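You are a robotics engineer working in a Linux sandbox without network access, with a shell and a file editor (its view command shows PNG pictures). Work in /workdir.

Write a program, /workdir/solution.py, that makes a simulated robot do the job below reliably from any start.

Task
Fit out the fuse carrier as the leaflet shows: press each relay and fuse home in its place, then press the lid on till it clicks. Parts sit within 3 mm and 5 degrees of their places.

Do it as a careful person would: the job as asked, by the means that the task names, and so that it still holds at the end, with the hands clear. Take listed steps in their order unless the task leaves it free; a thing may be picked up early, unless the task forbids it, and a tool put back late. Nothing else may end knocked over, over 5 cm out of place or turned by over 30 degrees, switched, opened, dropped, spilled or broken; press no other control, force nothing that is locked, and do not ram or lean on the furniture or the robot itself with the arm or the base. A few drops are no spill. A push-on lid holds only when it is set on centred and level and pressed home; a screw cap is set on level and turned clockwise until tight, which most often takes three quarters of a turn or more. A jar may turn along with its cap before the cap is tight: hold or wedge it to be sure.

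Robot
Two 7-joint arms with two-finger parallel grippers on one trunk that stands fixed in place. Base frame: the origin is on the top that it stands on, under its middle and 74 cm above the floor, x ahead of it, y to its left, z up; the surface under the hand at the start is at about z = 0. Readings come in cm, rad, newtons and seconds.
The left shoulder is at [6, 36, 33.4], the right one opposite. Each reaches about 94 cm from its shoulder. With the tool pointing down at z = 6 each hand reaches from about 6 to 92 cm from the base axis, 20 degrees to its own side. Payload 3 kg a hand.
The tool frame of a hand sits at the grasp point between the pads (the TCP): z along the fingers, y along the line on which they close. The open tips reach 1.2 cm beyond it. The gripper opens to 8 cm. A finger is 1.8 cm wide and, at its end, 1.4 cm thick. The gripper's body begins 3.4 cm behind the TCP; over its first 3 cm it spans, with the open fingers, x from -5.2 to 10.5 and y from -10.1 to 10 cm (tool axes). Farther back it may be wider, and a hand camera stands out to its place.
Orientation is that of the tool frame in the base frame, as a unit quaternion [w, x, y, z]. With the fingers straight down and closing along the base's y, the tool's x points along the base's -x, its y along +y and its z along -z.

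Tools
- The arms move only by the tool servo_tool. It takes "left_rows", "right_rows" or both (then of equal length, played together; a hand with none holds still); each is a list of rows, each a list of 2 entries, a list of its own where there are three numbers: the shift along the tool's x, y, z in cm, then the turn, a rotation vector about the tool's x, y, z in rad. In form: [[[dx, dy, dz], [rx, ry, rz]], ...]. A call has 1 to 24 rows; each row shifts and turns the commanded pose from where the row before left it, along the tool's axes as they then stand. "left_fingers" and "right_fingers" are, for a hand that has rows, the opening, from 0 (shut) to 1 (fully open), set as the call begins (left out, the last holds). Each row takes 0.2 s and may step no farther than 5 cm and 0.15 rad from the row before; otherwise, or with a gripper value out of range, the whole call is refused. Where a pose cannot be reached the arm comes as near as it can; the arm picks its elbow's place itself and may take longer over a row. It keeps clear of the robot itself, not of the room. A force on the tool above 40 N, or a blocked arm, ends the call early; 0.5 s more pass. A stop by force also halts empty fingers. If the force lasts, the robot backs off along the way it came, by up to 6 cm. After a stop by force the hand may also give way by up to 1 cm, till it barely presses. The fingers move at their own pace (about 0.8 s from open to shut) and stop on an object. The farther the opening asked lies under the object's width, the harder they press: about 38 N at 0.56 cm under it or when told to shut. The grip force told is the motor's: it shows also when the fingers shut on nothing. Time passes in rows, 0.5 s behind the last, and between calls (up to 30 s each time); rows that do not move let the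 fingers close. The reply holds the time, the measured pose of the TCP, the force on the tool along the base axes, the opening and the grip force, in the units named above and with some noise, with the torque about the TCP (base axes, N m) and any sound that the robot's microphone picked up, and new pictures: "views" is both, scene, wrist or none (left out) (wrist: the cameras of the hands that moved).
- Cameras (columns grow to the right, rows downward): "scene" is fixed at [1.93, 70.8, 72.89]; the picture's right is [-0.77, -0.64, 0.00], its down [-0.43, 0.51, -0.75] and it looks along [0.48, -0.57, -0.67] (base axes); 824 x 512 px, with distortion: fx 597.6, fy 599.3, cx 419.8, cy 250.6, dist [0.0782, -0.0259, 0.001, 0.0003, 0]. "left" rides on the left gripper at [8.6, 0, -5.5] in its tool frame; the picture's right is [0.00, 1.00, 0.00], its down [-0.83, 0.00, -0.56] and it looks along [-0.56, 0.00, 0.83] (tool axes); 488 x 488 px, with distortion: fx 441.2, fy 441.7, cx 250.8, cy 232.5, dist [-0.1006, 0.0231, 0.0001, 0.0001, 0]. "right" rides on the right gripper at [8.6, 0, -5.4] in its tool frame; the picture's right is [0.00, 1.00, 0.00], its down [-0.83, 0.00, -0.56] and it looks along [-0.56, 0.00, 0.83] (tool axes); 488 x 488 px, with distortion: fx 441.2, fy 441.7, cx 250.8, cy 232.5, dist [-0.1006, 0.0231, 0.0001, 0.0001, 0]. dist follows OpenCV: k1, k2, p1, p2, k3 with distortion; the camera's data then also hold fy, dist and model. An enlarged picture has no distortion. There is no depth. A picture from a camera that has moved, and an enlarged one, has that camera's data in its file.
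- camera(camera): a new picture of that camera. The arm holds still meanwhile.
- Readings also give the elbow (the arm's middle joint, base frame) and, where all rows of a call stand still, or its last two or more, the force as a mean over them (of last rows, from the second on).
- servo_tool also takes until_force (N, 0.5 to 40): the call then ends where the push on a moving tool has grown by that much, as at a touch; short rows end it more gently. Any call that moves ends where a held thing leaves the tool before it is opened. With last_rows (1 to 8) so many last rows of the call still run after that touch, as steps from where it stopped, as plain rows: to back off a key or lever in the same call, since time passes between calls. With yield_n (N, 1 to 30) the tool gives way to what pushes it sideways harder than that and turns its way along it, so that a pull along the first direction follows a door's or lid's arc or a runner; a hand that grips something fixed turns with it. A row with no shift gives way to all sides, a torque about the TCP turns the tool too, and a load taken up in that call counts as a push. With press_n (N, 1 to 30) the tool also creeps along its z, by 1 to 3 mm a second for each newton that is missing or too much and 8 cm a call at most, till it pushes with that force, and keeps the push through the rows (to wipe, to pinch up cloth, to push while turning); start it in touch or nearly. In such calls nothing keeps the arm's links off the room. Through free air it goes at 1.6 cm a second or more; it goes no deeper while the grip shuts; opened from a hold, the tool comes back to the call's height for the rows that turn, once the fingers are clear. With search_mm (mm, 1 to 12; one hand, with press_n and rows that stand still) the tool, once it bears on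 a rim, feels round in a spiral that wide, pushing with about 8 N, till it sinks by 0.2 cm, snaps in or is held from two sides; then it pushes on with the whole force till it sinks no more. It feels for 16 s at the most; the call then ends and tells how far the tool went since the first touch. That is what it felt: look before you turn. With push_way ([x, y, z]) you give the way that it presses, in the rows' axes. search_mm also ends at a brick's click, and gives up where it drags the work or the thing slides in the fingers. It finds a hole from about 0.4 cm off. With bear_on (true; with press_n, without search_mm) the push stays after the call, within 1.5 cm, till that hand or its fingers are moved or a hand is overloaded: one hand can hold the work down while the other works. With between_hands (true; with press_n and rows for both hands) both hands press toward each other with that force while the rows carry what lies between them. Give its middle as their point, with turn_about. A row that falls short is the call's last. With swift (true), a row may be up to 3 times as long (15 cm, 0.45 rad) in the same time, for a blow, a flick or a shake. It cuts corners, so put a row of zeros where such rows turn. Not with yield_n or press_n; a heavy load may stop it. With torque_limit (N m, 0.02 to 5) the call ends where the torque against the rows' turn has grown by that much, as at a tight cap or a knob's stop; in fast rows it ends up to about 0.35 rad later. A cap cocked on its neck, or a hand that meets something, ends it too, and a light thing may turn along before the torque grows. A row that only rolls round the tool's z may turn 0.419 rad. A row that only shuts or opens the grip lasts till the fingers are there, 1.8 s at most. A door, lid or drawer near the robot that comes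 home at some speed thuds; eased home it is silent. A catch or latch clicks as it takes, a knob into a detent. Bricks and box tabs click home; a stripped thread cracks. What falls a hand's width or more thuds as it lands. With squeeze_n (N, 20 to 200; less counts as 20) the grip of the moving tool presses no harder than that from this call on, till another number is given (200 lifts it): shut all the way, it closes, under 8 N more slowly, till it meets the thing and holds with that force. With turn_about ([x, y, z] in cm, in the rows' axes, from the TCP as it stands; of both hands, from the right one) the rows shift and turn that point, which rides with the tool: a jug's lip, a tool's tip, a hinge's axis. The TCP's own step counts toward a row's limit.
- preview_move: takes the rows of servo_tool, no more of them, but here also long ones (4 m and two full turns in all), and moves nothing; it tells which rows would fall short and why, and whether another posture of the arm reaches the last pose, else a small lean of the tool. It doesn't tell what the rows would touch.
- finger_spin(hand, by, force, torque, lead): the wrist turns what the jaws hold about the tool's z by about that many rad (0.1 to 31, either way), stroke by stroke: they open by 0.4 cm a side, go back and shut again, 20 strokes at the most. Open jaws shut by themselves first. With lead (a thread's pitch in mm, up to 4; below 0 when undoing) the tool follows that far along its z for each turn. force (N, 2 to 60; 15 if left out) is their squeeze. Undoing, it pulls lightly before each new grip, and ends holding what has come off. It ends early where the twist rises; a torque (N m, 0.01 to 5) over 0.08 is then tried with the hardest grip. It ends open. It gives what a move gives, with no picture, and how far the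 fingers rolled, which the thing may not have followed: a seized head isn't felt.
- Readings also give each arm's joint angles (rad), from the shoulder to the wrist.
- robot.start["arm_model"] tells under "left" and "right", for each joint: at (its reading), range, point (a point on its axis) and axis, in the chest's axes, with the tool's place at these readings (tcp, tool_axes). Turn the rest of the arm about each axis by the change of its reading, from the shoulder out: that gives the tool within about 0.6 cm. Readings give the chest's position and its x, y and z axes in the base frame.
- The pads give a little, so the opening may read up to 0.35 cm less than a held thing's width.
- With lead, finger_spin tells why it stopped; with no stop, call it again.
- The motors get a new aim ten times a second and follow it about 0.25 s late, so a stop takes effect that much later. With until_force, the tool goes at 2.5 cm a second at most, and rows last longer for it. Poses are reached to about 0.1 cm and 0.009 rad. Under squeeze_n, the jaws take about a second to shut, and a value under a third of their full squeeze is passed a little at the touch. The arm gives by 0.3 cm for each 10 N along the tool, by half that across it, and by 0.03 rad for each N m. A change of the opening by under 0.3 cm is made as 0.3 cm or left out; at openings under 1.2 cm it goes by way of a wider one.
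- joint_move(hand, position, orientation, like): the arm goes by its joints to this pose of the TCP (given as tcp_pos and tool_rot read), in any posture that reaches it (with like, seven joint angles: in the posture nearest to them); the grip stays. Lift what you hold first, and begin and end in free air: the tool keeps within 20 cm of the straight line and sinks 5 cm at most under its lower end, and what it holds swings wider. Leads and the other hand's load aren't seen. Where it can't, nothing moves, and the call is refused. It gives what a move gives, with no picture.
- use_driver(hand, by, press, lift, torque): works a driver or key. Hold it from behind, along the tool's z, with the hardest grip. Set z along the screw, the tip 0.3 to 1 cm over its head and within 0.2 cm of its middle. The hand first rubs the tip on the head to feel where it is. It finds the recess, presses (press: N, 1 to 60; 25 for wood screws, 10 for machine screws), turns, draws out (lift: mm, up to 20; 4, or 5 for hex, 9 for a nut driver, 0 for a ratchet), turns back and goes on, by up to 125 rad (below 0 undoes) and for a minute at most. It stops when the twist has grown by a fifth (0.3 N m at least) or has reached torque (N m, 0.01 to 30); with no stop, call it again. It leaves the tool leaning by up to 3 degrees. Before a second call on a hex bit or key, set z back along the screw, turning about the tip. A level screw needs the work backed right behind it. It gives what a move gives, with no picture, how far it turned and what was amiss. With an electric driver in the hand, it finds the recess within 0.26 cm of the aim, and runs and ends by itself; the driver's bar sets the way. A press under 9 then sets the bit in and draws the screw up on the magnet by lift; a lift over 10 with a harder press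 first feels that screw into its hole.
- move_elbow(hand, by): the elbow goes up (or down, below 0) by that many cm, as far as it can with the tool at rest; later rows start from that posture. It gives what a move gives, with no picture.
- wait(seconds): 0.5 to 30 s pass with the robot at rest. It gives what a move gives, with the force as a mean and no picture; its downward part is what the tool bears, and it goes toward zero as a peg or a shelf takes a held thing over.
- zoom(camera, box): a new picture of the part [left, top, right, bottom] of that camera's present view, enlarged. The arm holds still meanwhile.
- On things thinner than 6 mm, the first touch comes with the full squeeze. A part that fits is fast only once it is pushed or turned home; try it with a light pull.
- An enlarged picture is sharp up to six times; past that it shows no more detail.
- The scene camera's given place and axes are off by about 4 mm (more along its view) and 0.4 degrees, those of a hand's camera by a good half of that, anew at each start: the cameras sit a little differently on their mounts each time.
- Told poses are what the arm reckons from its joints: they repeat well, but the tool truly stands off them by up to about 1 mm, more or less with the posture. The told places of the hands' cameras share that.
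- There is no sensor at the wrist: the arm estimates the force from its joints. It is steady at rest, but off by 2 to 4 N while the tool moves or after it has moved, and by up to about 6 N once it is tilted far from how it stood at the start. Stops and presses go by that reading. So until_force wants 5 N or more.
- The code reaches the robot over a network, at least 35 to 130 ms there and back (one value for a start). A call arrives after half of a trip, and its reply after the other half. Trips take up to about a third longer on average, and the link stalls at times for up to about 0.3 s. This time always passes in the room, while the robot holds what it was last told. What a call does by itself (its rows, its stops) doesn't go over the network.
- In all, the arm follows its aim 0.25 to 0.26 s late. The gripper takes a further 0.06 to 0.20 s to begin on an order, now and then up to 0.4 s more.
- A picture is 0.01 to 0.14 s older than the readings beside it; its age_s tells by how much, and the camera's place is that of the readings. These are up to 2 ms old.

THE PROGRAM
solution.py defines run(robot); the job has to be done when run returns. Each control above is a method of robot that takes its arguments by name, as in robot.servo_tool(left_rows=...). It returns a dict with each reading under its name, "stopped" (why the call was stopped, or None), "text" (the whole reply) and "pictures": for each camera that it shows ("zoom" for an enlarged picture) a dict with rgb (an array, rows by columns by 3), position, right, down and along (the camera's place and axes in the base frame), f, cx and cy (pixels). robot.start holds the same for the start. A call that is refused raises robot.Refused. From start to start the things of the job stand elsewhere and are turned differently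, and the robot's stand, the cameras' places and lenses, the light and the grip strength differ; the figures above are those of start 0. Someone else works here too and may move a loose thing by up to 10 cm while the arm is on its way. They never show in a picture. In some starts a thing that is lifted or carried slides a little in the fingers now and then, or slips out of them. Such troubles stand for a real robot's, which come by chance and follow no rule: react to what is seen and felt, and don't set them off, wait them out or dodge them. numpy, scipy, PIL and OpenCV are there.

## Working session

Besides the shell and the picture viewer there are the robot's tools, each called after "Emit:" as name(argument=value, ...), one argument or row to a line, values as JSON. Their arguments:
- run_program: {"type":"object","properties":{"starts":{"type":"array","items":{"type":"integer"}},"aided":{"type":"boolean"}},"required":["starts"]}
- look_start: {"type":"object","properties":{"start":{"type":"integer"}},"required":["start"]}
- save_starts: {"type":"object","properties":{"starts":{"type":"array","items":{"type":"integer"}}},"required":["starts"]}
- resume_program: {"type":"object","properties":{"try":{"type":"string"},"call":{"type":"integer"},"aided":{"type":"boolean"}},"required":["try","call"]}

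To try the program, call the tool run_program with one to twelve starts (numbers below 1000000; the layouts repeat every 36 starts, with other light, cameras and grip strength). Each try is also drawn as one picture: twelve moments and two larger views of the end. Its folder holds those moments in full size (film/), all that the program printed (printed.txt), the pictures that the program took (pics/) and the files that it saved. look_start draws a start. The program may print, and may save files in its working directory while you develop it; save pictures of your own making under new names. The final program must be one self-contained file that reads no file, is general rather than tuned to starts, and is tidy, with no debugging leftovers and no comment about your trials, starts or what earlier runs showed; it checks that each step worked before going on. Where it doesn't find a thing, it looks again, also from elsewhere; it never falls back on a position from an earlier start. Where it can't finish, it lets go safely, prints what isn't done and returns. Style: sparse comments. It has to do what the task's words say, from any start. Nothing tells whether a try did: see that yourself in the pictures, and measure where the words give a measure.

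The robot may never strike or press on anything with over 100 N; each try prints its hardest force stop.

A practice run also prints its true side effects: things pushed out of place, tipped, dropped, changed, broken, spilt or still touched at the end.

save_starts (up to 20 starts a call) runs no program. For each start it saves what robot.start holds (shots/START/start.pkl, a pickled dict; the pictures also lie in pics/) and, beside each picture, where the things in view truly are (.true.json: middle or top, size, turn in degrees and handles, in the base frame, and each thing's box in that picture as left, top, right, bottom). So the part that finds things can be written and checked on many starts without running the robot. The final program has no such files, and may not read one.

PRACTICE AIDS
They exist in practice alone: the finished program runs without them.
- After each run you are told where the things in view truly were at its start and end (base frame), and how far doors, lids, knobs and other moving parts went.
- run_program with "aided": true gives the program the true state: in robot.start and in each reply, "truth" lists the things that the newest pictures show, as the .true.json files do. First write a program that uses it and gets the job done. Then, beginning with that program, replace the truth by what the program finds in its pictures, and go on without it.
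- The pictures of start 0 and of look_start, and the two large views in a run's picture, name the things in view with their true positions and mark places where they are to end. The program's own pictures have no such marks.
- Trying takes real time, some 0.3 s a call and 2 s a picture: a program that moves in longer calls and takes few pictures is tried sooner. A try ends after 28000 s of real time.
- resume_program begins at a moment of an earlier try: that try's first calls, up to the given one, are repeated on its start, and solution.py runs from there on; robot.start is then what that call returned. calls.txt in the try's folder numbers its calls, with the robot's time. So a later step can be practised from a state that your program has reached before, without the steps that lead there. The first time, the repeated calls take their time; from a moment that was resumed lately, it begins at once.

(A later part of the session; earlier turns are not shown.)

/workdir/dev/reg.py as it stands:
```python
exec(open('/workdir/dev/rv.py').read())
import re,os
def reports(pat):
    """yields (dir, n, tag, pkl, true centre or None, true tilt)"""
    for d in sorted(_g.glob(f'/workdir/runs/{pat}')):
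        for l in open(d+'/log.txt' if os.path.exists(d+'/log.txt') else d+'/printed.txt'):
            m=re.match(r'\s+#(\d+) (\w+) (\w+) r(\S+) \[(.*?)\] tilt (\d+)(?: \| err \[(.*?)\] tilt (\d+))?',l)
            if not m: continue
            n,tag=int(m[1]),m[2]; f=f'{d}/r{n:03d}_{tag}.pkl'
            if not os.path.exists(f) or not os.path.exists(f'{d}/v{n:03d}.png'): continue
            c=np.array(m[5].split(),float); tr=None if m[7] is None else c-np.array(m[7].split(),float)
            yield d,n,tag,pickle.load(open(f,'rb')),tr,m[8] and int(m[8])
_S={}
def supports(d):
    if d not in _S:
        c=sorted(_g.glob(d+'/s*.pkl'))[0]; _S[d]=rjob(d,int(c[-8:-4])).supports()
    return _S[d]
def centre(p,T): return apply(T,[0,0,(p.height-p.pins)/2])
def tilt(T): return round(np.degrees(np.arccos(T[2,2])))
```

```bash
cd /workdir && cat src/j_job.py
```

```text
# ---------------------------------------------------------------- the job

LID_GRIP = 1.55
PATIENCE = 4000


class Job(Planner):
    """Picks, hands over and presses in each part, then closes the lid."""

    def __init__(self, robot):
        super().__init__(robot)
        self.exits = {}
        self.width = 0.0
        self.lid_home, self.closed = None, False

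    # ------------------------------------------------------------ holding

    def hold(self, hand, grasp, points):
        """Notes that the hand holds a thing at that pose in its tool frame, whose outline the points give."""
        self.holder, self.grasp = hand, grasp
        self.load = {other: np.zeros((0, 4)) for other in HANDS}
        if hand:
            self.load[hand] = np.c_[apply(grasp, points), np.full(len(points), 0.3)]

    def let_go(self, gap):
        hand = self.holder
        self.hold(None, None, ())
        self.fingers(hand, gap)

    def held_pose(self):
        return self.tool(self.holder) @ self.grasp

    def check_grip(self, name, width):
        """Notices when the thing has left the fingers."""
        if self.gap(self.holder) < 0.45 * width:
            self.hold(None, None, ())
            raise Setback(f'the {name} has slipped out')

    def measure_held(self, part):
        """Looks how the part sits between the fingers; tells whether it could be made out."""
        hand = self.holder
        self.call('wait', seconds=0.5)
        self.check_grip(part.name, self.width)
        part.leads = [self.held_pose()[:3, 3] * [1, 1, 0] + Z]
        view = self.look(hand, apply(self.held_pose(), 0.5 * part.middle), 3.0)
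        grasp, rating = part.in_hand(view, self.tool(hand), self.grasp)
        report('held', self, part, view, self.tool(hand) @ grasp, rating)  #DBG
        if rating > 0.35:
            self.hold(hand, grasp, part.corners)
        return rating > 0.35

    def way_out(self, hand, way, point):
        """Notes that the hand has to go along that way, till level with the point, before it travels."""
        self.exits[hand] = way, way @ point

    def back_out(self):
        """Draws the hands out from among things: the way they came in, or else on a clear slant."""
        for hand in list(self.exits):
            way, level = self.exits.pop(hand)
            for lean in [0 * X] + [0.7 * turn(Z, angle)[:3, 0] for angle in (0, 45, -45, 90, -90, 135, -135, 180)]:
                T, slant = self.tool(hand), way + lean - way * (way @ lean)
                goal = pose(slant * max(level - way @ T[:3, 3], 0)) @ T
                poses = steps_between(T, goal, 1)
                gaps = hand_clearance([T] + poses, self.hand(hand), self.solids(hand)[1:])
                if lean.any() and not (gaps.min() > min(gaps[0], 0.3) - 0.05 and self.arm_fits(hand, poses) and self.can_reach(hand, goal)):
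                    continue
                try:
                    self.glide(hand, goal)
                    break
                except Setback as setback:
                    print(f'Trying again: {setback}')

    def approach(self, hand, above, goal, skip=(), way=None):
        try:
            self.travel(hand, above, way or steps_between(above, goal, 3), skip)
        except Setback:
            self.failures.append((hand, goal))
            raise

    def go_down(self, hand, goal, newtons=10):
        """A guarded straight move in among things; tells whether it arrived."""
        start = self.tool(hand)[:3, 3]
        if hand not in self.exits:
            self.way_out(hand, unit(start - goal[:3, 3]), start)
        if not (self.arm_fits(hand, steps_between(self.tool(hand), goal, 2)) and self.can_reach(hand, goal)):
            self.failures.append((hand, goal))
            raise Setback(f'the {hand} arm cannot get there')
        self.line(hand, goal, step=1.5, until_force=newtons)
        return gap_between(self.tool(hand), goal)[0] < 0.35

    def grip(self, hand, width, opening, name, slack=0.22):
        """Shuts the fingers on a thing of that width."""
        if not -0.38 < self.fingers(hand, 0) - width < slack:
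            self.fingers(hand, opening)
            raise Setback(f'the {hand} hand did not close squarely on the {name}')

    # ------------------------------------------------------------ loose parts

    def close_in(self, part, plan, planner):
        """Brings a hand over the loose part, then looks and plans again till the plan holds; returns that plan."""
        for _ in range(3):
            if plan is None:
                raise Setback(f'the {part.name} cannot be reached')
            hand = plan.hand
            self.park(OTHER[hand])
            self.fingers(hand, plan.opening)
            self.approach(hand, plan.back, plan.goal, [part.name], way_of(plan))
            self.look_again(hand, part)
            plan = planner(part, [hand]) or planner(part)
            if (plan and plan.hand == hand and np.less(gap_between(self.tool(hand), plan.back), (3.5, 25)).all()
                    and self.arm_fits(hand, steps_between(self.tool(hand), plan.back, 3) + way_of(plan))):
                self.glide(hand, plan.back, gap=plan.opening)
                self.failures.append((hand, plan.goal))
                return plan
        self.failures += [(plan.hand, plan.goal)] if plan else []
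        raise Setback(f'found no steady way to the {part.name}')

    def pick_up(self, part):
        """Takes the loose part, or drags it into the open where it cannot be taken."""
        pick = self.plan_pick(part)
        drag = self.plan_drag(part) if pick is None or pick.cost > 8 else None
        if drag and (pick is None or drag.cost + 2.5 < pick.cost):
            return self.drag(part, self.close_in(part, drag, self.plan_drag))
        pick = self.close_in(part, pick, self.plan_pick)
        hand = pick.hand
        if not self.go_down(hand, pick.goal):
            raise Setback(f'the fingers met something on the way to the {part.name}')
        grasp = part.squared(inv(self.tool(hand)) @ part.pose)
        self.grip(hand, pick.width, pick.opening, part.name, 0.55)
        self.hold(hand, grasp, part.corners)
        self.width = pick.width
        self.note(part, None, part.leads)
        self.things[part.name] = []

    def look_again(self, hand, part):
        """Measures the part once more from close by, together with the earlier view."""
        view = self.look(hand, part.leads[0], 3.3, skip=[part.name])
        before = part.pose
        if part.shape.score(view, before[None])[1][0] < 2.5:
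            return
        T, rating = part.settle([view], before, near(before, 0.4, 5))
        report('again', self, part, view, T, rating)  #DBG
        if rating < LIKELY - 0.1 or gap_between(before @ pose(part.middle), T @ pose(part.middle))[0] > 0.8:
            raise Setback(f'the {part.name} is not where it was')
        if part.room(T, self.supports()) > 0.6 and abs(apply(T, part.corners)[:, 2].min()) < 0.5:
            T, rating = part.settle([view], T, part.lying(part.levelled(T)), pins=0)
        else:
            both = part.settle([view, part.view], T, near(T, 0.5, 15))[0]
            T, rating = part.settle([view], both, near(both, 0.3, 2), pins=0)
        report('again2', self, part, view, T, rating)  #DBG
        self.note(part, T)

    def drag(self, part, plan):
        """Slides the part along the bench under the shut fingertips."""
        hand, goal = plan.hand, plan.goal
        self.go_down(hand, pose((plan.back - goal)[:3, 3] / 14) @ goal)
        self.press(hand, 6, 5)
        if not -0.7 < self.tool(hand)[2, 3] - goal[2, 3] < 0.45:
            raise Setback(f'the fingers did not land on the {part.name}')
        end = pose(plan.move) @ self.tool(hand)
        if not (self.arm_fits(hand, steps_between(self.tool(hand), end, 2)) and self.can_reach(hand, end)):
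            raise Setback(f'the {hand} arm cannot drag the {part.name} that way')
        self.way_out(hand, Z, plan.back[:3, 3])
        self.note(part, None, [part.leads[0] + plan.move, part.leads[0]])
        self.line(hand, end, step=0.45, **self.pushing(hand, 6))

    def put_down(self, part):
        """Lays the held part on a free patch of the bench."""
        hand = self.holder
        goal = self.plan_put_down(hand, part)
        if goal is None:
            raise Setback(f'found no room to lay the {part.name} down')
        self.park(OTHER[hand])
        self.approach(hand, shift(z=7) @ goal, goal)
        self.check_grip(part.name, self.width)
        self.go_down(hand, goal, 7)
        self.note(part, None, [apply(self.held_pose(), part.middle)])
        self.let_go(self.gap(hand) + 1.5)

    # ------------------------------------------------------------ from hand to hand

    def hand_over(self, part, taker):
        """The other hand takes the part from above its top."""
        giver, hand = self.holder, OTHER[self.holder]
        meeting, posture = self.plan_meeting(giver, part, taker)
        if meeting is None:
            return self.put_down(part)
        self.failures.append((giver, meeting @ inv(self.grasp)))
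        self.travel(giver, meeting @ inv(self.grasp), like=posture)
        self.measure_held(part)
        for _ in range(3):
            taker = self.takeover(giver, part, inv(self.grasp), self.width, {})
            if taker is None:
                return self.put_down(part)
            goal = self.held_pose() @ taker.pose
            self.fingers(hand, taker.opening)
            self.approach(hand, goal @ shift(z=-7), goal)
            self.call('wait', seconds=0.5)
            self.check_grip(part.name, self.width)
            view = self.look(hand, apply(self.held_pose(), part.middle), 3.0)
            grasp, rating = part.in_hand(view, self.tool(giver), self.grasp, 0.2)
            report('offer', self, part, view, self.tool(giver) @ grasp, rating)  #DBG
            if rating < 0.35:
                raise Setback(f'the {hand} camera cannot make out the {part.name}')
            if np.less(gap_between(grasp, self.grasp), (0.35, 4)).all():
                break
            self.hold(giver, part.squared(grasp), part.corners)
        else:
            raise Setback(f'the {part.name} does not keep still')
        T = self.tool(giver) @ grasp
        self.glide(hand, T @ taker.pose @ shift(z=-6))
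        if not self.go_down(hand, T @ taker.pose):
            raise Setback(f'the {hand} hand met something on the way to the {part.name}')
        self.grip(hand, taker.width, taker.opening, part.name)
        self.failures.pop()
        self.let_go(self.width + 1.4)
        self.hold(hand, part.squared(inv(self.tool(hand)) @ T), part.corners)
        self.width, self.exits = taker.width, {}
        return self.way_out(giver, -self.tool(giver)[:3, 2], apply(self.tool(giver), -7 * Z))

    # ------------------------------------------------------------ into the carrier

    def read_carrier(self, hand):
        """Measures the carrier anew with this hand's camera; returns the view."""
        view = self.look(hand, skip=['carrier'])
        if self.holder == hand:
            view.screens += self.held.solids(self.held_pose())
        T = CARRIER_WORDS.match(view, self.carrier, 0.6, 0.06, (0,))[1]
        T, count = CARRIER_WORDS.read(view, T, near(self.carrier, (0.3, 0.3, 0.12), (0.25, 0.25, 0.6)))
        print('   carrier', hand, count, T[:3, 3], np.degrees(rotvec(T)))  #DBG
        if count >= 2 and gap_between(T, self.carrier)[0] < 0.8:
            self.note_carrier(T)
        return view

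    def insert(self, part):
        """Sets the held part into its socket, presses it in and lets go."""
        hand = self.holder
        self.park(OTHER[hand])
        goal = self.socket(part) @ inv(self.grasp)
        self.approach(hand, shift(z=4.8) @ goal, goal)
        if not self.measure_held(part):
            raise Setback(f'the {part.name} cannot be made out in the hand')
        self.read_carrier(hand)
        if self.seating_cost(hand, part, inv(self.grasp), self.width) is None:
            raise Setback(f'the {part.name} has slid in the fingers')
        seat = self.socket(part)
        goal = seat @ inv(self.grasp)
        self.way_out(hand, Z, goal[:3, 3] + 4.8 * Z)
        self.glide(hand, shift(z=4.3) @ goal)
        if not self.can_reach(hand, goal):
            self.failures.append((hand, goal))
            raise Setback(f'the {hand} arm cannot reach the socket')
        self.creep(hand, shift(z=part.pins + 0.3) @ goal)
        heard = self.press(hand, 8, 8)
        if self.held_pose()[2, 3] - seat[2, 3] > 0.8:
            heard += self.press(hand, 10, 4, search_mm=5)
        self.check_grip(part.name, self.width)
        if not -0.3 < self.held_pose()[2, 3] - seat[2, 3] < 0.8:
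            raise Setback(f'the {part.name} did not find its socket')
        heard += self.press(hand, 28, 6)
        self.note(part, seat)
        self.let_go(self.gap(hand) + 0.4)
        self.back_out()
        part.seated = self.looks_socketed(hand, part) and 'snap' in heard

    def press_home(self, part):
        """Presses on the top of the socketed part with shut fingers, and checks by feel and by sight that it is home."""
        hand, goal = self.plan_push(apply(self.socket(part), (0, 0, part.height + TIP)))
        self.park(OTHER[hand])
        self.fingers(hand, 0)
        self.approach(hand, shift(z=5) @ goal, goal, [part.name])
        if not self.looks_socketed(hand, part):
            raise Setback(f'the {part.name} is not in its socket')
        goal[:2, 3] = apply(part.pose, part.height * Z)[:2]
        self.way_out(hand, Z, goal[:3, 3] + 5 * Z)
        self.creep(hand, shift(z=1.1) @ goal)
        self.press(hand, 28, 12)
        if self.tool(hand)[2, 3] - goal[2, 3] > 0.25:
            self.line(hand, shift(z=-0.3) @ self.tool(hand), step=0.1)
        proud = self.tool(hand)[2, 3] - goal[2, 3]
        print('   proud', round(proud, 2))  #DBG
        self.back_out()
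        part.seated = self.looks_socketed(hand, part) and abs(proud) < 0.27

    def looks_socketed(self, hand, part):
        view = self.look(hand, apply(self.socket(part), part.middle), 3.0, skip=[part.name])
        T, rating = part.in_socket(view, self.socket(part))
        report('seated', self, part, view, T, rating)  #DBG
        self.note(part, T if rating > 0.35 else None, [T[:3, 3]])
        return self.socketed(part)

    def pass_on(self, part):
        """Takes the held part a step on: into its socket, into the other hand, or back onto the bench."""
        self.measure_held(part)
        if self.gap(self.holder) > self.width + 0.22:
            return self.put_down(part)
        if self.seating_cost(self.holder, part, inv(self.grasp), self.width) is not None:
            return self.insert(part)
        taker = self.takeover(self.holder, part, inv(self.grasp), self.width, {})
        return self.hand_over(part, taker) if taker else self.put_down(part)

    def fit(self, part):
        """Works on the part till it is home."""
        self.failures, self.held, misses, pushes = [], part, 0, 0
        for _ in range(48):
            try:
                self.back_out()
                snapshot(self)  #DBG
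                if part.seated or self.state['time_s'] > PATIENCE:
                    break
                if self.holder:
                    self.put_down(part) if misses > 3 else self.pass_on(part)
                    continue
                if pushes > 2 or not self.socketed(part):
                    self.find(part)
                pushes, misses = pushes + 1 if pushes < 3 and self.socketed(part) else 0, 0
                self.press_home(part) if pushes else self.pick_up(part)
            except Setback as setback:
                print(f'Trying again: {setback}')
                misses += 1
        if not part.seated:
            raise DeadEnd(f'the {part.name} could not be fitted')

    # ------------------------------------------------------------ the lid

    def find_lid(self):
        """Measures where the lid lies now."""
        self.sights, places = [], [np.array([x, y, LID_TOP]) for x, y in SEARCH]
        last = self.carrier[:3, 3] if self.lid is None else self.lid[:3, 3]
        places = [last] + sorted(places, key=lambda place: np.linalg.norm(place - last))
        for tries in range(len(places) + 4):
            close = self.lid is not None and tries % 3 < 2
            hand = self.watch(self.lid[:3, 3], 30) if close else self.watch(places.pop(0) if places else last, 48)
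            if hand:
                view = self.look(hand, skip=['lid'])
                self.check_lid(view)
                if self.lid is not None and self.read_lid(view):
                    return
        raise DeadEnd('the lid was not found')

    def read_lid(self, view):
        T = LID_WORDS.match(view, self.lid, 1.0, 0.08, np.arange(-3, 3.1))[1]
        view.screens += lid_solids(T)[1:]
        T, count = LID_WORDS.read(view, T, near(self.lid, (1, 1, 0.15), (0.4, 0.4, 4)))
        print('   lid', count, T[:3, 3], np.degrees(rotvec(T)))  #DBG
        if count >= 4:
            self.note_lid(T)
        return count >= 4

    def plan_lid(self):
        """The hand, its pose in the lid's frame, and where the lid belongs in the carrier's frame."""
        best = np.inf, None
        for hand, side, way, pitch in itertools.product(HANDS, (90, 270), (0, 180), (0, -15, 15, 30)):
            grip = hand_down((0, 0, LID_GRIP + 0.015 * abs(pitch)), side, pitch)
            home = flat(0, 0, way, LID_TOP - LID_SKIRT)
            cost = 0.06 * abs(pitch) + 0.005 * gap_between(self.lid, self.carrier @ home)[1]
            for goal in (self.lid @ grip, self.carrier @ home @ grip):
                gap = hand_clearance(np.array([shift(z=z) @ goal for z in (0, 3, 7)]), hand_balls(3), self.scenery(['lid'])).min()
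                strain = self.strain(hand, shift(z=7) @ goal, goal, 3, ['lid']) if gap > 0.5 else None
                cost += np.inf if strain is None else strain + crowding(0.5 * gap) + self.shyness(hand, goal)
            best = min(best, (cost, (hand, grip, home)), key=lambda choice: choice[0])
        if best[1] is None:
            raise Setback('the lid cannot be reached')
        return best[1]

    def check_parts(self, hand, above):
        """Looks from above whether all parts are still home, and measures the carrier with this arm."""
        self.park(OTHER[hand])
        self.fingers(hand, 0)
        self.travel(hand, above)
        self.call('wait', seconds=0.5)
        view = self.read_carrier(hand)
        for part in self.parts:
            view.screens = [s for s in self.solids(hand, [part.name, 'carrier'])[1:] if view.covers(s)]
            score, area = part.shape.score(view, self.socket(part)[None])
            print('   still', part.name, score, area)  #DBG
            if area > 1.5 and score < 0.3 * area:
                part.seated = self.looks_socketed(hand, part)
        return all(part.seated for part in self.parts)

    def take_lid(self):
        """Lifts the lid by its handle, once all parts are seen to be home."""
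        self.find_lid()
        hand, grip, self.lid_home = self.plan_lid()
        if not self.check_parts(hand, shift(z=9) @ self.carrier @ self.lid_home @ grip):
            return
        self.fingers(hand, 3)
        self.approach(hand, shift(z=8) @ self.lid @ grip, self.lid @ grip, ['lid'])
        self.call('wait', seconds=0.5)
        if not self.read_lid(self.look(hand, skip=['lid'])):
            raise Setback('the lid is not where it was')
        goal = self.lid @ grip
        self.glide(hand, shift(z=7) @ goal)
        self.failures.append((hand, goal))
        if not self.go_down(hand, goal):
            raise Setback('the fingers met something on the way to the lid')
        self.grip(hand, 1.22, 3, 'handle of the lid')
        outline = [(x, y, z) for x in (-5.5, 0, 5.5) for y in np.linspace(-7.9, 7.9, 5) for z in (-LID_TOP, -2, 0)]
        self.hold(hand, inv(self.tool(hand)) @ self.lid, outline)
        self.width, self.things['lid'] = 1.22, []

    def put_lid_back(self):
        hand, goal = self.holder, self.lid @ inv(self.grasp)
        self.approach(hand, shift(z=7) @ goal, goal)
        self.go_down(hand, goal, 7)
        self.note_lid(self.lid)
        self.let_go(3)

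    def measure_lid(self):
        """Looks how the lid hangs in the fingers."""
        hand = self.holder
        self.call('wait', seconds=0.5)
        self.check_grip('lid', self.width)
        view, T = self.look(hand), self.held_pose()
        view.screens = hand_solids(self.tool(hand), self.gap(hand))[:4]
        T = LID_WORDS.match(view, T, 1.0, 0.06, (0,))[1]
        T, count = LID_WORDS.read(view, T, near(self.held_pose(), (0.1, 0.5, 0.2), (3, 0.7, 0.7)))
        print('   lid held', count, (inv(self.held_pose()) @ T)[:3, 3], np.degrees(rotvec(inv(self.held_pose()) @ T)))  #DBG
        if count >= 2:
            self.grasp = inv(self.tool(hand)) @ T

    def press_lid(self):
        """Sets the held lid on the carrier and presses till it clicks."""
        hand, home = self.holder, self.carrier @ self.lid_home
        goal = home @ inv(self.grasp)
        self.approach(hand, shift(z=6.5) @ goal, goal)
        self.measure_lid()
        goal = home @ inv(self.grasp)
        self.way_out(hand, Z, goal[:3, 3] + 6.5 * Z)
        self.creep(hand, shift(z=5) @ goal)
        self.go_down(hand, shift(z=LID_SKIRT + 0.3) @ goal)
        self.creep(hand, shift(z=LID_SKIRT + 0.3) @ goal)
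        heard = self.press(hand, 8, 8)
        if self.tool(hand)[2, 3] - goal[2, 3] > 0.6:
            heard += self.press(hand, 10, 4, search_mm=6)
        if self.tool(hand)[2, 3] - goal[2, 3] > 0.6:
            raise Setback('the lid did not go down over the carrier')
        heard += self.press(hand, 30, 8)
        if 'snap' not in heard:
            raise Setback('the lid did not click')
        self.closed = True
        self.let_go(3)
        self.note_lid(home)

    def close(self):
        """Fits whatever part is not home, then works on the lid till it has clicked."""
        misses = 0
        for _ in range(16):
            for part in self.parts:
                if not part.seated:
                    self.fit(part)
                    self.failures = []
            try:
                self.back_out()
                snapshot(self)  #DBG
                if self.closed:
                    return
                if self.holder:
                    self.put_lid_back() if misses > 2 else self.press_lid()
                else:
                    misses, self.held = 0, None
                    self.take_lid()
            except Setback as setback:
                print(f'Trying again: {setback}')
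                misses += 1

    def finish(self):
        """Leaves both hands empty and clear."""
        steps = [self.back_out] + 3 * [self.unload] + [self.back_out] + [lambda hand=hand: self.park(hand) for hand in HANDS]
        for step in steps:
            try:
                step()
            except Setback as setback:
                print(setback)

    def unload(self):
        if self.holder:
            self.put_down(self.held) if self.held else self.put_lid_back()


def run(robot):
    job = Job(robot)
    try:
        job.survey()
        job.close()
    except (Setback, DeadEnd) as trouble:
        print(f'Giving up: {trouble}')
    job.finish()
    undone = [part.name for part in job.parts if not part.seated] + ([] if job.closed else ['lid'])
    print('Not fitted: ' + ', '.join(undone) if undone else 'All parts are home and the lid has clicked shut.')
```

```bash
cd /workdir && cat src/d_vision.py && cat tmp/k7.sh && cat tmp/k7.py 2>/dev/null | head -80
```

```text
# ---------------------------------------------------------------- pictures

WOOD, RACK_GREY = np.array([[1.21, 1.0, 0.75], [0.987, 1.0, 0.982]])
# hue, its tolerance, and the saturation from which a pixel counts
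HUES = {'red': (1, 8, 0.33), 'orange': (18.5, 6, 0.44), 'yellow': (46.5, 7, 0.52), 'green': (133, 28, 0.27),
        'blue': (222, 11, 0.37), 'brass': (44, 12, 0.45), 'wood': (32.5, 6, 0.25)}


def ramp(x, zero, one):
    return np.clip((x - zero) / (one - zero), 0, 1)


def white_balance(rgb):
    """Channel gains that give the bench its usual colour."""
    pixels = rgb.reshape(-1, 3)[::5].astype(float) + 1
    r, g, b = pixels.T
    bench = pixels[(r > 1.06 * g) & (g > 1.1 * b) & (r > 50) & (r < 245)]
    return WOOD / np.median(bench / bench[:, 1:2], 0) if len(bench) > 3000 else None


def camera_pose(picture):
    axes = np.c_[picture['right'], picture['down'], picture['along']]
    return pose(picture['position'], Rotation.from_matrix(axes).as_matrix())


class View:
    """A picture without distortion, the pose of its camera (x right, y down, z along), and what may block its sight."""

    def __init__(self, picture, mount=BASE, gains=1.0):
        self.pose = camera_pose(picture) @ mount
        self.screens = []
        self.f, self.centre = picture['f'], np.array([picture['cx'], picture['cy']])
        self.raw = cv2.GaussianBlur(picture['rgb'].astype(np.float32), (0, 0), 0.8)
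        self.size = np.array(self.raw.shape[1::-1])
        self.tint(gains)

    def tint(self, gains):
        self.rgb, self.maps = (self.raw * gains).astype(np.float32), {}

    @property
    def eye(self):
        return self.pose[:3, 3]

    def project(self, points):
        local = apply(inv(self.pose), points)
        return self.f * local[..., :2] / np.maximum(local[..., 2:], 0.1) + self.centre

    def inside(self, pixels, border=1):
        return ((pixels > border) & (pixels < self.size - 1 - border)).all(-1)

    def covers(self, solid):
        """Whether some of the solid may be in the picture."""
        T, half, radius = solid
        local, size = apply(inv(self.pose), inv(T)[:3, 3]), np.linalg.norm(half) + radius
        axis = unit(np.r_[self.size / 2 - self.centre, self.f])
        depth = local @ axis
        return depth > -size and np.linalg.norm(local - depth * axis) < 1.3 * size + 0.71 * self.size[0] / self.f * max(depth, 0)

    def shows(self, points, border=1):
        return self.inside(self.project(points), border) & ~hidden(points, self.eye, self.screens)

    def at_height(self, pixels, z):
        flat_rays = (np.asarray(pixels, float) - self.centre) / self.f
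        rays = flat_rays @ self.pose[:3, :2].T + self.pose[:3, 2]
        return self.eye + rays * ((z - self.eye[2]) / np.minimum(rays[..., 2], -0.05))[..., None]

    def scale(self, point):
        """Pixels per cm at that point."""
        return self.f / np.linalg.norm(point - self.eye)

    @staticmethod
    def sample(image, pixels):
        grid = np.asarray(pixels, np.float32)
        found = cv2.remap(image, grid.reshape(-1, grid.shape[-2], 2), None, cv2.INTER_LINEAR,
                          borderMode=cv2.BORDER_REPLICATE)
        return found.reshape(grid.shape[:-1] + image.shape[2:])

    def brightness(self):
        """How bright the bench is in this picture."""
        bench = self.rgb[..., 0][self.likeness('wood') > 0.7]
        return np.percentile(bench, 60) if len(bench) > 5000 else 140.0

    def blueness(self):
        r, g, b = cv2.split(cv2.GaussianBlur(self.rgb + 2, (0, 0), 1.3))
        return (b - r) / g

    def strange(self):
        """Which pixels show neither the bench nor a known thing."""
        pixels = np.stack(np.meshgrid(*(np.arange(1, n, 3) for n in self.size)), -1)
        free = ~hidden(self.at_height(pixels, 0.1), self.eye, self.screens)
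        return (self.likeness('wood') < 0.3) & (cv2.resize(free.astype(np.uint8), self.rgb.shape[1::-1]) > 0)

    def patches(self, mask, width, area):
        """Centres of the mask's patches that are at least that wide and large (in cm) and no larger than a relay, the largest first."""
        scale = self.scale(self.at_height(self.size / 2, 1.5))
        mask = cv2.morphologyEx(mask.astype(np.uint8), cv2.MORPH_CLOSE, np.ones((1 + 2 * int(scale * 0.1),) * 2))
        mask = cv2.morphologyEx(mask, cv2.MORPH_OPEN, cv2.getStructuringElement(cv2.MORPH_ELLIPSE, (max(3, int(scale * width) | 1),) * 2))
        _, _, stats, centres = cv2.connectedComponentsWithStats(mask)
        areas = [stat[4] / self.scale(self.at_height(centre, 1.5)) ** 2 for stat, centre in zip(stats[1:], centres[1:])]
        return [centres[1 + i] for i in np.argsort(areas)[::-1] if area < areas[i] < 24]

    def likeness(self, material):
        """For each pixel, from 0 to 1, how well it fits the material."""
        if material not in self.maps:
            hue, saturation, value = cv2.split(cv2.cvtColor(self.rgb + 2, cv2.COLOR_RGB2HSV))
            if material in HUES:
                middle, width, least = HUES[material]
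                fit = (ramp(np.abs((hue - middle + 180) % 360 - 180), 1.5 * width, 0.6 * width)
                       * ramp(saturation, least - 0.07, least + 0.07) * ramp(value, 15, 30))
            elif material == 'black':
                fit = ramp(value, 90, 55) * ramp(saturation, 0.45, 0.3)
            elif material == 'grey':
                value *= 140 / self.brightness()
                fit = ramp(saturation, 0.27, 0.17) * np.interp(value, (32, 55, 100, 195, 240), (0, 0.5, 1, 1, 0.3))
                blueness = self.blueness()
                fit *= (1 - 0.85 * ramp(value, 100, 135) * ramp(np.abs(blueness + 0.005), 0.05, 0.025)) * ramp(blueness, 0.17, 0.12)
            elif material == 'paper':
                fit = ramp(saturation, 0.28, 0.2) * ramp(value, 80, 110) * ramp(self.rgb[..., 0] - self.rgb[..., 2], 0, 5)
            else:
                fit = ramp(saturation, 0.33, 0.22) * ramp(value, 70, 105)
            self.maps[material] = fit.astype(np.float32)
        return self.maps[material]


def hidden(points, eye, solids):
    """Which points the solids screen from the eye."""
    screened = np.zeros(points.shape[:-1], bool)
    for T, half, radius in solids:
        start = apply(T, points)
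        step = 1 / (apply(T, eye) - start + 1e-9)
        a, b = (-half - 0.75 * radius - start) * step, (half + 0.75 * radius - start) * step
        screened |= np.maximum(largest(np.minimum(a, b)), 0) < np.minimum(-largest(-np.maximum(a, b)), 1)
    return screened


def find_mount(view, tool, gap):
    """How far the camera sits off its told place, from the seams between the black pads and the white fingers."""
    seam = np.r_[np.linspace((0.88, 0.925, 0.8), (0.88, 0.925, -0.2), 12),
                 np.linspace((0.5, 0.76, -0.55), (-0.6, 0.76, -0.55), 12)] + Y * gap / 2
    local = apply(inv(view.pose) @ tool, np.r_[seam, seam * [1, -1, 1]])
    outward, white = np.sign(local[:, :1]) * [1, 0], ramp(view.rgb.min(2), 50, 150)
    best = np.zeros(3)
    for span, reach in ((0.9, 7), (0.24, 3), (0.09, 1.5)):
        guesses = best + np.array(list(itertools.product(np.linspace(-span, span, 13), repeat=3)))
        moved = local - guesses[:, None]
        pixels = view.f * moved[..., :2] / moved[..., 2:] + view.centre
        contrast = (view.sample(white, pixels + reach * outward) - view.sample(white, pixels - reach * outward)).mean(1)
        best = guesses[contrast > 0.97 * contrast.max()].mean(0)
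    return best


# ---------------------------------------------------------------- fitting shapes to pictures

def spaced(a, b, pitch):
    n = max(1, int(np.linalg.norm(np.subtract(b, a)) / pitch))
    return np.linspace(a, b, 2 * n + 1)[1::2]


class Shape:
    """Rounded boxes and flat plates, kept as samples of their edges and faces."""

    def __init__(self, boxes, plates=(), pitch=0.2):
        self.solids, edges, faces = [], [], []
        for material, low, high, radius in boxes:
            middle, half = np.add(low, high) / 2, np.subtract(high, low) / 2
            for i, j, k in ((0, 1, 2), (1, 2, 0), (2, 0, 1)):
                along, u, v = BASE[i, :3], BASE[j, :3], BASE[k, :3]
                for n, m in itertools.product((u, -u), (v, -v)):
                    centre, reach = middle + (n + m) * (half - radius), along * (half[i] - radius)
                    edges += [(p, along, n, m, n + m, radius, material) for p in spaced(centre - reach, centre + reach, pitch)]
                spots = [a + b for a in spaced(-u * half, u * half, 2 * pitch) for b in spaced(-v * half, v * half, 2 * pitch)]
                faces += [(middle + n * half + p, n * 4 * half[j] * half[k] / len(spots), material)
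                          for n in (along, -along) for p in spots]
            self.solids.append(block(BASE, middle - half + 0.3 * radius + 0.02, middle + half - 0.3 * radius - 0.02))
        for material, corners, radius in plates:
            corners = np.array(corners, float)
            middle, area = corners.mean(0), np.cross(corners, np.roll(corners, -1, 0)).sum(0) / 2
            for a, b in zip(corners, np.roll(corners, -1, 0)):
                out = unit(np.cross(b - a, area))
                edges += [(p - radius * out, unit(b - a), area, -area, out, radius, material) for p in spaced(a, b, pitch)]
            faces += [((middle + p) / 2 + 0.01 * unit(n), n / len(corners), material) for n in (area, -area) for p in corners]
            half = np.maximum(np.ptp(corners, axis=0) / 2 - 0.12, 0)
            self.solids.append(block(BASE, middle - half - 0.002, middle + half + 0.002))
        self.edges = [np.array(column) for column in zip(*edges)]
        self.faces = [np.array(column) for column in zip(*faces)]

    def score(self, view, poses):
        """For each pose, the visible area in cm2 that has the right colour less the rest, and all visible area."""
        points, areas, materials = self.faces
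        R, t = poses[:, :3, :3], poses[:, None, :3, 3]
        eyes = (view.eye - t) @ R
        world = points @ R.swapaxes(1, 2) + t
        pixels = view.project(world)
        sight = eyes - points
        weight = np.maximum((sight * areas).sum(-1), 0) / np.linalg.norm(sight, axis=-1) ** 3
        weight *= np.median((eyes ** 2).sum(-1)) * view.inside(pixels)
        weight *= ~hidden(np.broadcast_to(points, sight.shape), eyes, self.solids) & ~hidden(world, view.eye, view.screens)
        fit = np.zeros(weight.shape)
        for material in set(materials):
            fit[:, materials == material] = view.sample(view.likeness(material), pixels[:, materials == material])
        return (weight * (2 * fit - 1)).sum(1), weight.sum(1)

    def outline(self, view, T):
        """The visible edge samples: points, outward directions, materials, and which are creases."""
        points, along, n, m, out, radius, materials = self.edges
        eye = apply(inv(T), view.eye)
        sight = eye - points
        facing = ((n * sight).sum(1) > 0).astype(int) + ((m * sight).sum(1) > 0)
        side = unit(np.cross(along, sight))
        side *= np.sign((side * out).sum(1) + 1e-9)[:, None]
        points = points + radius[:, None] * np.where(facing[:, None] == 2, unit(out), side)
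        keep = (facing > 0) & ~hidden(points, eye, self.solids)
        keep &= view.shows(apply(T, points + 0.05 * side), 4)
        return points[keep], along[keep], side[keep], materials[keep], facing[keep] == 2

    def sweep(self, view, T, shifts):
        """For each shift of the pose T, how well its outline parts the right colours from the rest."""
        points, _, side, materials, crease = self.outline(view, T)
        total = np.zeros(len(shifts))
        for material in set(materials[~crease]):
            some = (materials == material) & ~crease
            for inset in (0.05, 0.13, -0.05, -0.13):
                pixels = view.project(apply(T, points[some] - inset * side[some]) + shifts[:, None])
                total += np.sign(inset) * view.sample(view.likeness(material), pixels).sum(1)
        return total / (2 * (~crease).sum() + 20)

    def matches(self, view, T, reach):
        """For visible edge samples: points, picture normals, where the edge is found, and how clearly."""
        points, along, side, materials, crease = self.outline(view, T)
        if not len(points):
            return points, np.zeros((0, 2)), np.zeros((0, 2)), np.zeros(0)
        pixels = view.project(apply(T, points))
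        tangent = unit(view.project(apply(T, points + 0.01 * along)) - pixels)
        normal = tangent[:, ::-1] * [1, -1]
        normal *= np.sign(((view.project(apply(T, points + 0.01 * side)) - pixels) * normal).sum(1))[:, None]
        scale = view.scale(T[:3, 3])
        step = max(scale * min(reach / 8, 0.025), 0.7)
        n = int(reach * scale / step) + 7
        offsets = np.arange(-n, n + 1) * step
        grid = (pixels[:, None, None] + offsets[:, None] * normal[:, None, None]
                + np.linspace(-0.06, 0.06, 5)[:, None, None] * scale * tangent[:, None, None])
        colour = np.sqrt(view.sample(view.rgb, grid).mean(1) + 10)
        slope = np.linalg.norm(colour[:, 7:-5] - colour[:, 5:-7], axis=-1)
        fit = np.zeros(colour.shape[:2])
        for material in set(materials):
            fit[materials == material] = view.sample(view.likeness(material), grid[materials == material]).mean(1)
        fit = (fit[:, :-2] + fit[:, 1:-1] + fit[:, 2:]) / 3
        inner, outer = fit[:, 1:-9], fit[:, 9:-1]
        typical = np.where(crease[:, None], 0.6 * inner * outer, (0.1 + 0.9 * inner) * (1 - 0.65 * outer))
        response = np.tanh(slope / 1.2) * typical * np.exp(-0.5 * (offsets[6:-6] / (reach * scale)) ** 2)
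        response[:, 1:-1] *= (slope[:, 1:-1] >= slope[:, :-2]) & (slope[:, 1:-1] >= slope[:, 2:])
        best = response[:, 1:-1].argmax(1) + 1
        a, b, c = (slope[np.arange(len(best)), best + i] for i in (-1, 0, 1))
        found = offsets[6 + best] + step * np.clip(0.5 * (a - c) / np.minimum(a - 2 * b + c, -1e-6), -1, 1)
        return points, normal, pixels + found[:, None] * normal, response[np.arange(len(best)), best]

    def fit(self, views, T, prior, reaches=(0.5, 0.35, 0.25, 0.15, 0.1, 0.07)):
        """Moves the pose T onto the edges in the views; prior(T) gives further residuals in sigmas."""
        support = 0.0
        for reach in reaches:
            found = [self.matches(view, T, reach) for view in views]
            clarity = np.concatenate([f[3] for f in found])

            def misses(pose_):
                return np.concatenate([((view.project(apply(pose_, points)) - target) * normal).sum(1) / view.scale(T[:3, 3])
                                       for view, (points, normal, target, _) in zip(views, found)])

            for _ in range(3):
                miss, belief = misses(T), prior(T)
                weight = np.sqrt(clarity / (1 + (3 * miss / reach) ** 2) ** 2) / (0.6 * reach)
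                trials = [nudged(T, d) for d in np.eye(6) * 1e-4]
                J = np.array([np.r_[weight * (misses(trial) - miss), prior(trial) - belief] for trial in trials]).T / 1e-4
                T = nudged(T, -np.linalg.solve(J.T @ J + np.diag([1, 1, 1, 9, 9, 9]), J.T @ np.r_[weight * miss, belief]))
            support = (clarity * np.exp(-0.5 * (misses(T) / 0.04) ** 2)).sum() / max(len(clarity), 20)
        return T, support


def near(reference, cm, degrees):
    """A prior that holds a pose near the reference, with sigmas along and about the reference's axes."""
    sigmas = np.r_[np.broadcast_to(cm, 3), np.radians(np.broadcast_to(degrees, 3))]
    back = inv(reference)

    def prior(T):
        D = back @ T
        return np.r_[D[:3, 3], cv2.Rodrigues(D[:3, :3])[0].ravel()] / sigmas
    return prior

cd /workdir; python tmp/k7.py 0 & python tmp/k7.py 1; wait; python tmp/k8.py $1
exec(open('/workdir/dev/reg.py').read())
part=int(sys.argv[1]); out=[]; t0=time.time()
for i,(d,n,tag,r,tr,tt) in enumerate(x for x in reports('028_*') if x[2] in('held','offer') and x[4] is not None):
    if i%2!=part: continue
    p=PARTS[r['colour']]; v=rview(d,n)
    if os.environ.get('PERT'):
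        rng=np.random.default_rng(i); a=rng.uniform(-.8,1.6); r['grasp']=shift(*(-rng.uniform(.25,.7)*np.array([np.sin(a),0,np.cos(a)])))@r['grasp']
    if tag=='held': tool=v.meta['tool']; g,ra=p.in_hand(v,tool,r['grasp'])
    else:
        k=max(m for m in range(n) if os.path.exists(f'{d}/r{m:03d}_held.pkl')); tool=pickle.load(open(f'{d}/v{k:03d}.pkl','rb'))['tool']; g,ra=p.in_hand(v,tool,r['grasp'],0.2)
    T=tool@g; P=tool@r['grasp']
    out.append(dict(d=d.split('start')[1],n=n,tag=tag,c=r['colour'],old=r['rating'],ra=ra,e=centre(p,T)-tr,te=tilt(T)-tt,oe=centre(p,r['T'])-tr,ote=tilt(r['T'])-tt,pe=centre(p,P)-tr,pte=tilt(P)-tt,tt=tt,T=T,R=tool[:3,:3]))
pickle.dump(out,open(f'/workdir/tmp/k7_{part}.pkl','wb')); print(len(out),round((time.time()-t0)/len(out),2),'s each')
```

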